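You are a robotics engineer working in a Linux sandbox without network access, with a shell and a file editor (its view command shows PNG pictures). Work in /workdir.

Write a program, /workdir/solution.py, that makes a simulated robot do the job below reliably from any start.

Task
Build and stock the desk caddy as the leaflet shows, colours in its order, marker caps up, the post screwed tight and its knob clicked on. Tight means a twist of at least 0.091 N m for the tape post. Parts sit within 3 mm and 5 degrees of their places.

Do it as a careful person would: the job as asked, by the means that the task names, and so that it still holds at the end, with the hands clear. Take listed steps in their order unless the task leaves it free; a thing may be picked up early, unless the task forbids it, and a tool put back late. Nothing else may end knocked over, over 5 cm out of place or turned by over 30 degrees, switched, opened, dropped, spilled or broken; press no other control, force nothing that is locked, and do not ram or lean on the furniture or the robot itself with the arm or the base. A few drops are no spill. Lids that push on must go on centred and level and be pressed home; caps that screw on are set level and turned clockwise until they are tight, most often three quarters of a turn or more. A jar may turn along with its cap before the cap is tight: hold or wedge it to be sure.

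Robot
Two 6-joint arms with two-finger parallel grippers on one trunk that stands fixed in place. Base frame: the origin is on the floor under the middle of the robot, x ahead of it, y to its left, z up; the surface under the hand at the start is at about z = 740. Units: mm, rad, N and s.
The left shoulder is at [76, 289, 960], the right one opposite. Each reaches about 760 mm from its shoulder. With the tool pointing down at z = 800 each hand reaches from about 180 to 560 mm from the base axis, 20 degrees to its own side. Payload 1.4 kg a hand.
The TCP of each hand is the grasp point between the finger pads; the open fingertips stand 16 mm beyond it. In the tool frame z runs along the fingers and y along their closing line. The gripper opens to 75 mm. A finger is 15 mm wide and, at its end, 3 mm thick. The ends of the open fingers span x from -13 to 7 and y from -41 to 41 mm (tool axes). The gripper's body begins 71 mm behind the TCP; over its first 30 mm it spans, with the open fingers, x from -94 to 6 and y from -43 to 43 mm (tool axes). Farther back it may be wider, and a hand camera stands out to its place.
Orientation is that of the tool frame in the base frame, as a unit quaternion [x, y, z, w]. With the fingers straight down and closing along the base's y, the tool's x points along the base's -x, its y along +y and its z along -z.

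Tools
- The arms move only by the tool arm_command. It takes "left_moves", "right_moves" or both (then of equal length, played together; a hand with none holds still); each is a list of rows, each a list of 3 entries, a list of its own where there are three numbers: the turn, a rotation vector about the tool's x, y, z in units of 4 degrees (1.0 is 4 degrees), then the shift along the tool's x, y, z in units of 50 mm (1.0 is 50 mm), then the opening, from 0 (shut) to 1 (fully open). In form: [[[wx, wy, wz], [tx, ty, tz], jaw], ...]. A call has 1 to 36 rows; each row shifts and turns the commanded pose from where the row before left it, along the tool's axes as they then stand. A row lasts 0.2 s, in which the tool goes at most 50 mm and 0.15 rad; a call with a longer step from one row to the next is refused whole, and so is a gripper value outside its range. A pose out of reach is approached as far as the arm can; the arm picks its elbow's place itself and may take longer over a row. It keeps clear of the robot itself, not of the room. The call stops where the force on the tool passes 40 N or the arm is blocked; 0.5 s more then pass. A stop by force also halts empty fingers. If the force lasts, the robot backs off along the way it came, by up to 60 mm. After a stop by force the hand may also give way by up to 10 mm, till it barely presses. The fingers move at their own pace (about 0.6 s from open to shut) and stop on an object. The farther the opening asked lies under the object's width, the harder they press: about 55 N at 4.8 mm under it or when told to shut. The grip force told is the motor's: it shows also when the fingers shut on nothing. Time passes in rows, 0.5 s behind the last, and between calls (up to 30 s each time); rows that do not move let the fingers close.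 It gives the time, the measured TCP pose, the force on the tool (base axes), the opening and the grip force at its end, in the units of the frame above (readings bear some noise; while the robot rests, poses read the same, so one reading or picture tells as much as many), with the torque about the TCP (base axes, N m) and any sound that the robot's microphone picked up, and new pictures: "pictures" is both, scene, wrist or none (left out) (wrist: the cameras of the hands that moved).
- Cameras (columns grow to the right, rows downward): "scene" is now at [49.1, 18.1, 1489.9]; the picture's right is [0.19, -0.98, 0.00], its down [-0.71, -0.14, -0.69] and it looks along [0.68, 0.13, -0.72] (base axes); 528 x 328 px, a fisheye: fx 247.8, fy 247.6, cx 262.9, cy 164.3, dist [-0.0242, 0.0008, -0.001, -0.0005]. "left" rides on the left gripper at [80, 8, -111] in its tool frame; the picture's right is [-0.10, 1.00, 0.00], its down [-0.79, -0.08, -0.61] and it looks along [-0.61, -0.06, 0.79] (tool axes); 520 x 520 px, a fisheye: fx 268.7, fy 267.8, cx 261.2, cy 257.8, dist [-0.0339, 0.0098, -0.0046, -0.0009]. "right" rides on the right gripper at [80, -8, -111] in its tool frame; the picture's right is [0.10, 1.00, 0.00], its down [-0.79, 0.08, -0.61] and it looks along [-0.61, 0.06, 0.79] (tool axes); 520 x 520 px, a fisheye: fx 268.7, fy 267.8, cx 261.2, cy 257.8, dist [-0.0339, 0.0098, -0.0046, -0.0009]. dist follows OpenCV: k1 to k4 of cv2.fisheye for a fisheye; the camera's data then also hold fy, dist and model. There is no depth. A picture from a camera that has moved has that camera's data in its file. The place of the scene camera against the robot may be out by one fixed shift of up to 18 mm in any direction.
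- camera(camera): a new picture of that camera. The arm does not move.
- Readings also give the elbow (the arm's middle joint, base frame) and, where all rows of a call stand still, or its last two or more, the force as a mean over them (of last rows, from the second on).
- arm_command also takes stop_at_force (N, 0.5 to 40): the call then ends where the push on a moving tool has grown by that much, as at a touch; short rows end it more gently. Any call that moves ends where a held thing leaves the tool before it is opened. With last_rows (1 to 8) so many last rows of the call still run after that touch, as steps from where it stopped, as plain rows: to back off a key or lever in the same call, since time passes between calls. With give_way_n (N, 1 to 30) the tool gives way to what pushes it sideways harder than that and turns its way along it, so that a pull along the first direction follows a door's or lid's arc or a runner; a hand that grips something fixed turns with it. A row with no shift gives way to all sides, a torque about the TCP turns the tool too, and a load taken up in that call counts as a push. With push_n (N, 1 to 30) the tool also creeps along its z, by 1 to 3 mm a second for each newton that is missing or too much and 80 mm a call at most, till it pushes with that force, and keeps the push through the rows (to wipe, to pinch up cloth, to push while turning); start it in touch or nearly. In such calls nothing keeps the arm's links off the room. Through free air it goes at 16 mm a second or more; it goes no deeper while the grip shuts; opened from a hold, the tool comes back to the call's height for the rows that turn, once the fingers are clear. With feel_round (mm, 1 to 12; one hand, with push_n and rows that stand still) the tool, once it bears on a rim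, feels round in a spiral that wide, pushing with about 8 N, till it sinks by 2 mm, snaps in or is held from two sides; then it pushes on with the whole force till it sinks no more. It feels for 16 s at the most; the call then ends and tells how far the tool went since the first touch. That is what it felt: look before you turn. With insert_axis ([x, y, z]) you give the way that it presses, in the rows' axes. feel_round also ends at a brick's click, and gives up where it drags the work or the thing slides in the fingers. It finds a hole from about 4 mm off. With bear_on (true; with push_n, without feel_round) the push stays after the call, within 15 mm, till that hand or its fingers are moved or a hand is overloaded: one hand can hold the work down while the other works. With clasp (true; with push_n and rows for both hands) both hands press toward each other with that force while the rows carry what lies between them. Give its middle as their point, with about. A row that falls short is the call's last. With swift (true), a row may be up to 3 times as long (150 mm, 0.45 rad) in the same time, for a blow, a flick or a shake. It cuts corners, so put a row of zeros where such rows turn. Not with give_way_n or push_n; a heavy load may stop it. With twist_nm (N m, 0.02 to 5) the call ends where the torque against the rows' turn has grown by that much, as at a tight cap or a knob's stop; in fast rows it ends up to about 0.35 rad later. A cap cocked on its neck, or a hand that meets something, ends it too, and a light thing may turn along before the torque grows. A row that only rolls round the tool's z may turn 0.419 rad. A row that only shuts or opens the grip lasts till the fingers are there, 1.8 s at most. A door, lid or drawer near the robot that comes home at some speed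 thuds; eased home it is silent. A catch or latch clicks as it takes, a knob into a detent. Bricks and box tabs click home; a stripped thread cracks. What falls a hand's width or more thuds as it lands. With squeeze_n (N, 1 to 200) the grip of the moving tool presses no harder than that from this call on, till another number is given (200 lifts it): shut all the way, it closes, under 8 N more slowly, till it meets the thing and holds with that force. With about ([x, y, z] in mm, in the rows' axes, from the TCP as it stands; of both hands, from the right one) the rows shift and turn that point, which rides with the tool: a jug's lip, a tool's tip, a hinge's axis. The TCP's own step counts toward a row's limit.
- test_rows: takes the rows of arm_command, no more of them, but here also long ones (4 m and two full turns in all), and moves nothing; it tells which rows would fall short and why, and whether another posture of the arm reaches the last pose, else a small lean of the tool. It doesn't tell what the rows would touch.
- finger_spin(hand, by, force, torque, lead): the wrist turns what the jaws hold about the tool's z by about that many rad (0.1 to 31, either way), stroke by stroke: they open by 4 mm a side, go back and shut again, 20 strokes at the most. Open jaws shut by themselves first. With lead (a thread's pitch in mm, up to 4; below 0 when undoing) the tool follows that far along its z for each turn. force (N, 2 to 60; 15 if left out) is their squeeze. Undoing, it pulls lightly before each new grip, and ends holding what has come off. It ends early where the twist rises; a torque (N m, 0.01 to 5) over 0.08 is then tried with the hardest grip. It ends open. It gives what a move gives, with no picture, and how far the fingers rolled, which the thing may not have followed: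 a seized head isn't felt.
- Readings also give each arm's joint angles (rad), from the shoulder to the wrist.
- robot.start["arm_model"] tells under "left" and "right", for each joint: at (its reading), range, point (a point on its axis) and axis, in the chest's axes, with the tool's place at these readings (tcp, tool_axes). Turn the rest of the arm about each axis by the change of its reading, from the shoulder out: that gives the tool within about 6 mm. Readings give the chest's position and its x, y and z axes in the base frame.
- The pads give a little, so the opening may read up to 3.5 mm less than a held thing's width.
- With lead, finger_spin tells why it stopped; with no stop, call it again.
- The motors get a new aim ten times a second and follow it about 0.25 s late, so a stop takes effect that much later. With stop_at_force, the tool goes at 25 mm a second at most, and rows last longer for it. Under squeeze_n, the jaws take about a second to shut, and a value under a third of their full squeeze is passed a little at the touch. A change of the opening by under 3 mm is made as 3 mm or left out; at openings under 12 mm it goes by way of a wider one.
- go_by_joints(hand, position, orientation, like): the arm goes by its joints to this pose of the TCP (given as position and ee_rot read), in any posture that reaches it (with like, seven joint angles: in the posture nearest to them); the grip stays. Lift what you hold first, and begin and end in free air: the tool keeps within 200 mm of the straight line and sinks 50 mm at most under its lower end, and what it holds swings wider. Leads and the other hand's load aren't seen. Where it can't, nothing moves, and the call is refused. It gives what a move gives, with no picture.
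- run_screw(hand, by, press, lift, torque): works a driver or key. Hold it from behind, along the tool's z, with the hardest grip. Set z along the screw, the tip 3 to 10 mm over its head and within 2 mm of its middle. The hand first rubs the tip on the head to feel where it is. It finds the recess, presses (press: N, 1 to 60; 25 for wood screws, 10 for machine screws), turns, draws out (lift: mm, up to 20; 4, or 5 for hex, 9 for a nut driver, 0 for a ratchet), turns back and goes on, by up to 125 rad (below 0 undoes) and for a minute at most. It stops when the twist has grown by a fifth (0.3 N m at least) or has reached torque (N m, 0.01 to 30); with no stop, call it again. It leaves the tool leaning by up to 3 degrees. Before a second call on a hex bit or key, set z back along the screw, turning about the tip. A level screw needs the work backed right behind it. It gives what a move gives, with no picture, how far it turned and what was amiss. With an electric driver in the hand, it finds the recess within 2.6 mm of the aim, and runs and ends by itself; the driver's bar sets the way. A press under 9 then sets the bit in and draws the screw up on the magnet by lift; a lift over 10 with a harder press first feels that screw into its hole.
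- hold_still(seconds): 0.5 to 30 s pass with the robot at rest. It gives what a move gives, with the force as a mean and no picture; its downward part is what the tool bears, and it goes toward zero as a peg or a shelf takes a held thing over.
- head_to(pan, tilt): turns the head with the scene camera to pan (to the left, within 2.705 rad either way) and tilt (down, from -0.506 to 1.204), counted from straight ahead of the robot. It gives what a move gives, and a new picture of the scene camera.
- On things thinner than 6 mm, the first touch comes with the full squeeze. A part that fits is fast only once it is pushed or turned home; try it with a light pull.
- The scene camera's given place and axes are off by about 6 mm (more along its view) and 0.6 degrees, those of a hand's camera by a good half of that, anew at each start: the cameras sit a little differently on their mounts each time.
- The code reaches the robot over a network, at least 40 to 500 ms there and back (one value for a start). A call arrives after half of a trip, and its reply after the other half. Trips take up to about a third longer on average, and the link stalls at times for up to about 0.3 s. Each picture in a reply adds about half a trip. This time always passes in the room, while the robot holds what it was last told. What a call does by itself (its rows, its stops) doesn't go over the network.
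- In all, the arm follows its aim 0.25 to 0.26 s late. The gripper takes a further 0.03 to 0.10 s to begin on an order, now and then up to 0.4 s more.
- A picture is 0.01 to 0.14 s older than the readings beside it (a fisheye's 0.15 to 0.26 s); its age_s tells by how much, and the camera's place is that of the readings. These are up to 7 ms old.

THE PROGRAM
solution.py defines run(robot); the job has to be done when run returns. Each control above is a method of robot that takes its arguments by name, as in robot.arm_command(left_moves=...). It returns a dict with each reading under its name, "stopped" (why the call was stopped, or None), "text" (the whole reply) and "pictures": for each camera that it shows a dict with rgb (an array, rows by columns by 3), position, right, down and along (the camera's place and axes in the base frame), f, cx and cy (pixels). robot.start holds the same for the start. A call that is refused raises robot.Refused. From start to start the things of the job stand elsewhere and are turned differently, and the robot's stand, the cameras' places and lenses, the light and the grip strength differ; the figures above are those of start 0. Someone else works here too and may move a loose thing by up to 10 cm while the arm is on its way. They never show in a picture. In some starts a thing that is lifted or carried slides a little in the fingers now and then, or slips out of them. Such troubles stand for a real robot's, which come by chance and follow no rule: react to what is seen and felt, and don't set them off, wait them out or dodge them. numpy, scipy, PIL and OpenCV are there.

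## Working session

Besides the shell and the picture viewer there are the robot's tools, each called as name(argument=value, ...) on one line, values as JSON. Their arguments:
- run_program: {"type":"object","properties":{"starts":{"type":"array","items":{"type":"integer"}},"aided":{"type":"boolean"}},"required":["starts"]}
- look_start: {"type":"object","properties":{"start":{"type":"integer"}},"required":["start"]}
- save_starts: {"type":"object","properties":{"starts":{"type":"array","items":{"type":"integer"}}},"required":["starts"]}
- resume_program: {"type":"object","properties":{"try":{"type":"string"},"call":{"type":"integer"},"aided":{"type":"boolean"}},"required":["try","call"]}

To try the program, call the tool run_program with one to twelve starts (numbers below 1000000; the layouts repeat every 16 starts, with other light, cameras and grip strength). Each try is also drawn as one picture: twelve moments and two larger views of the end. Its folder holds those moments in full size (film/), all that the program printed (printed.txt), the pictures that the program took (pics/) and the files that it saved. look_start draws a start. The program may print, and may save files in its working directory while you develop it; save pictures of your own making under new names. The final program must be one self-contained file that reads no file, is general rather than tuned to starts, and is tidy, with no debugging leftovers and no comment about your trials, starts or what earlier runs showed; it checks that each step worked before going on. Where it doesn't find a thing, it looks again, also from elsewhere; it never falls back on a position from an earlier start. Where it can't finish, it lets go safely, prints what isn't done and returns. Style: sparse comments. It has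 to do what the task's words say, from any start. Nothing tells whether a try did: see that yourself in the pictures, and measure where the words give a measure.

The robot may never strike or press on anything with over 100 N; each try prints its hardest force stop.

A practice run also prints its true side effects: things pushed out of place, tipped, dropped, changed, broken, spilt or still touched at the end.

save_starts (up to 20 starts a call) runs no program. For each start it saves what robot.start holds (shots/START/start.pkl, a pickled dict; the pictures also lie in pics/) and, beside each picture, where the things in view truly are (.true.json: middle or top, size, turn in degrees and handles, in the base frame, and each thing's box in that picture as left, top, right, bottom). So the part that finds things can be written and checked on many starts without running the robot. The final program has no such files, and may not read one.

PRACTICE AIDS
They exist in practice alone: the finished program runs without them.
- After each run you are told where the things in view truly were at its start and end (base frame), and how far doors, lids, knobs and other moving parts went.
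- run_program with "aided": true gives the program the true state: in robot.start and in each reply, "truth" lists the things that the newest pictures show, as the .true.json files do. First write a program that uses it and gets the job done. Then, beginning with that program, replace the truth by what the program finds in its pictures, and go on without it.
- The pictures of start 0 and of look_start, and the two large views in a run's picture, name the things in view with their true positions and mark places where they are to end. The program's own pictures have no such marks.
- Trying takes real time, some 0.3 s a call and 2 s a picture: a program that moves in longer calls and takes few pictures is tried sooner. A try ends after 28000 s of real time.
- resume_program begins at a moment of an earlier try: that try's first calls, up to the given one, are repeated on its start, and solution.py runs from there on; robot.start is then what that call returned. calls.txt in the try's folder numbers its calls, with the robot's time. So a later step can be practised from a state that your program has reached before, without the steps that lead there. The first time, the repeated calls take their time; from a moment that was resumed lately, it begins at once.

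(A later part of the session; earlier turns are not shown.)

View /workdir/tmp/retries.png

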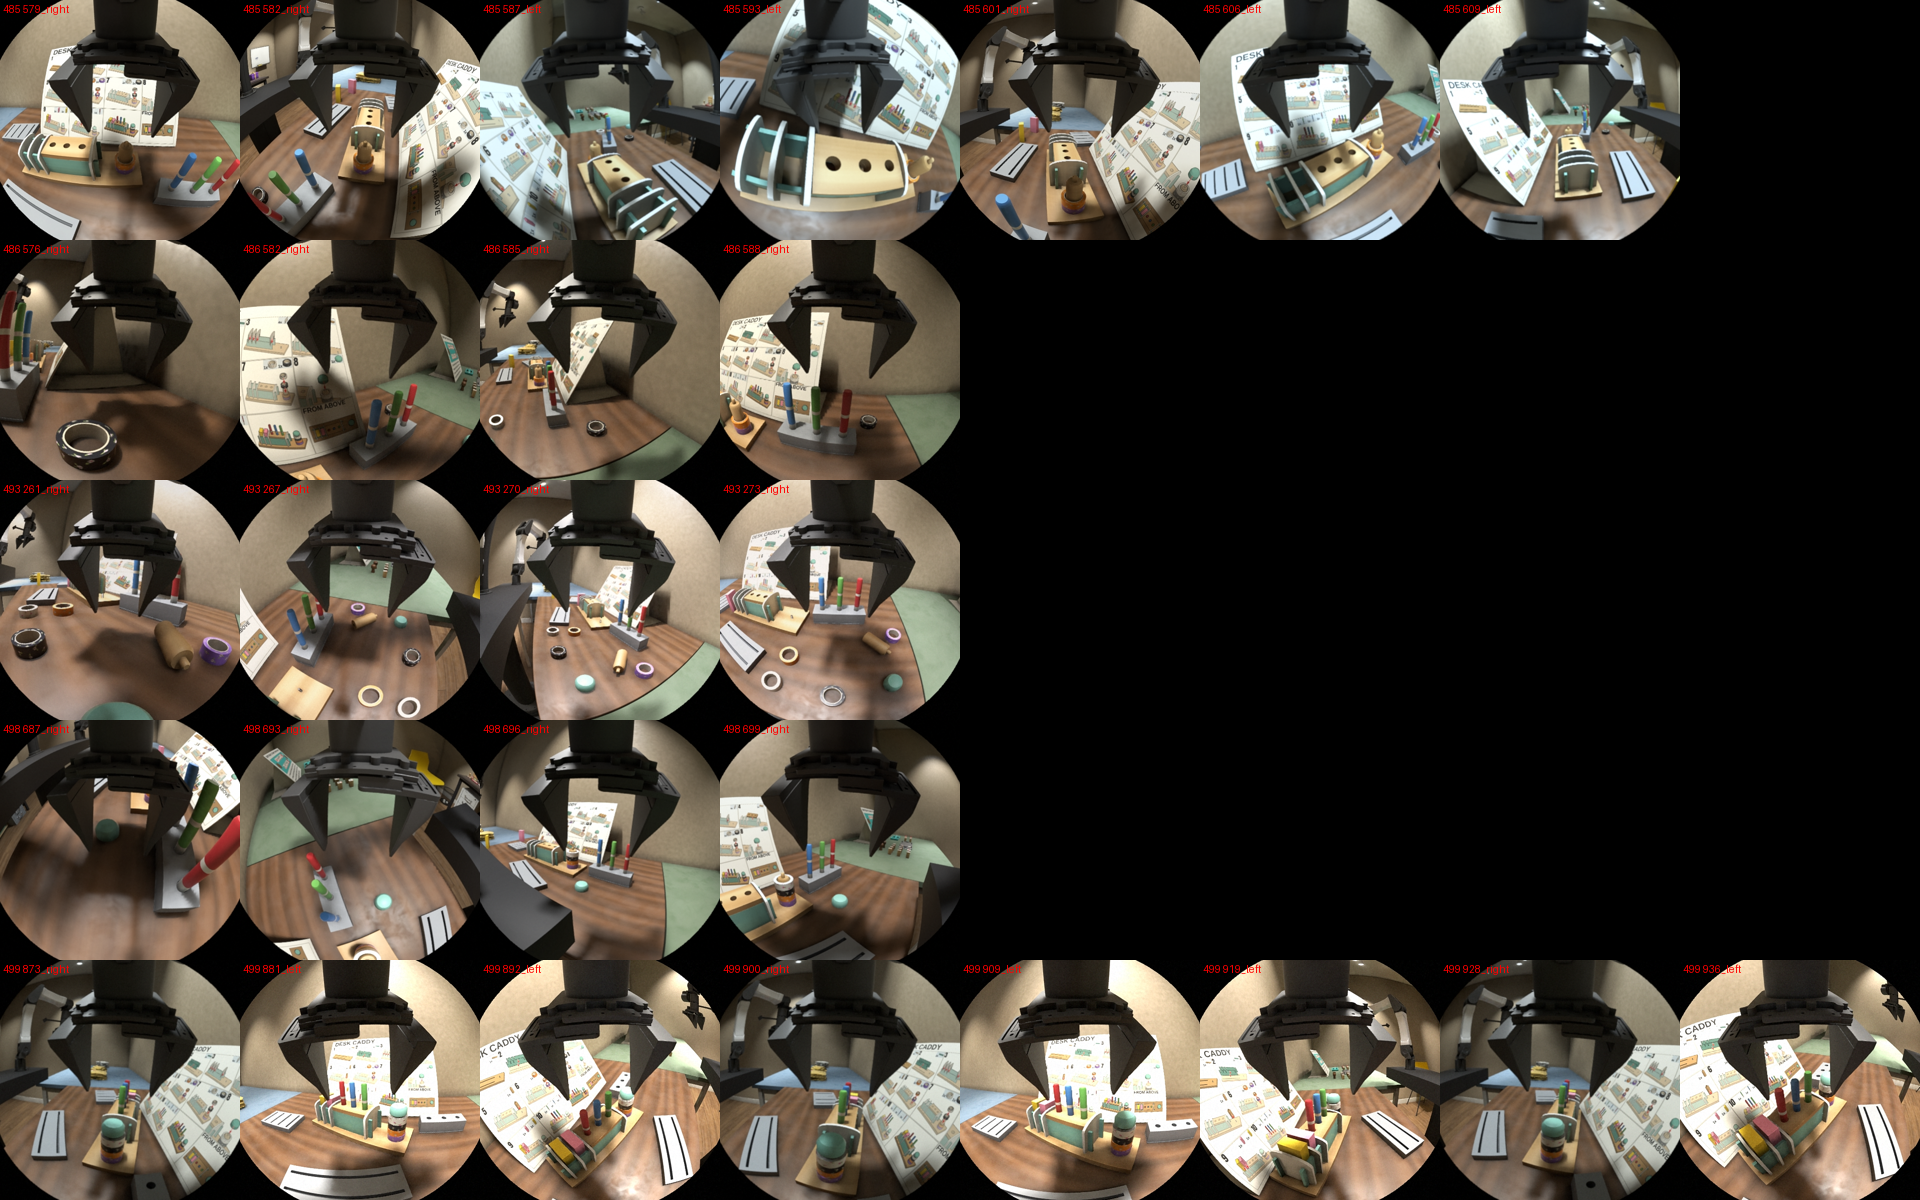

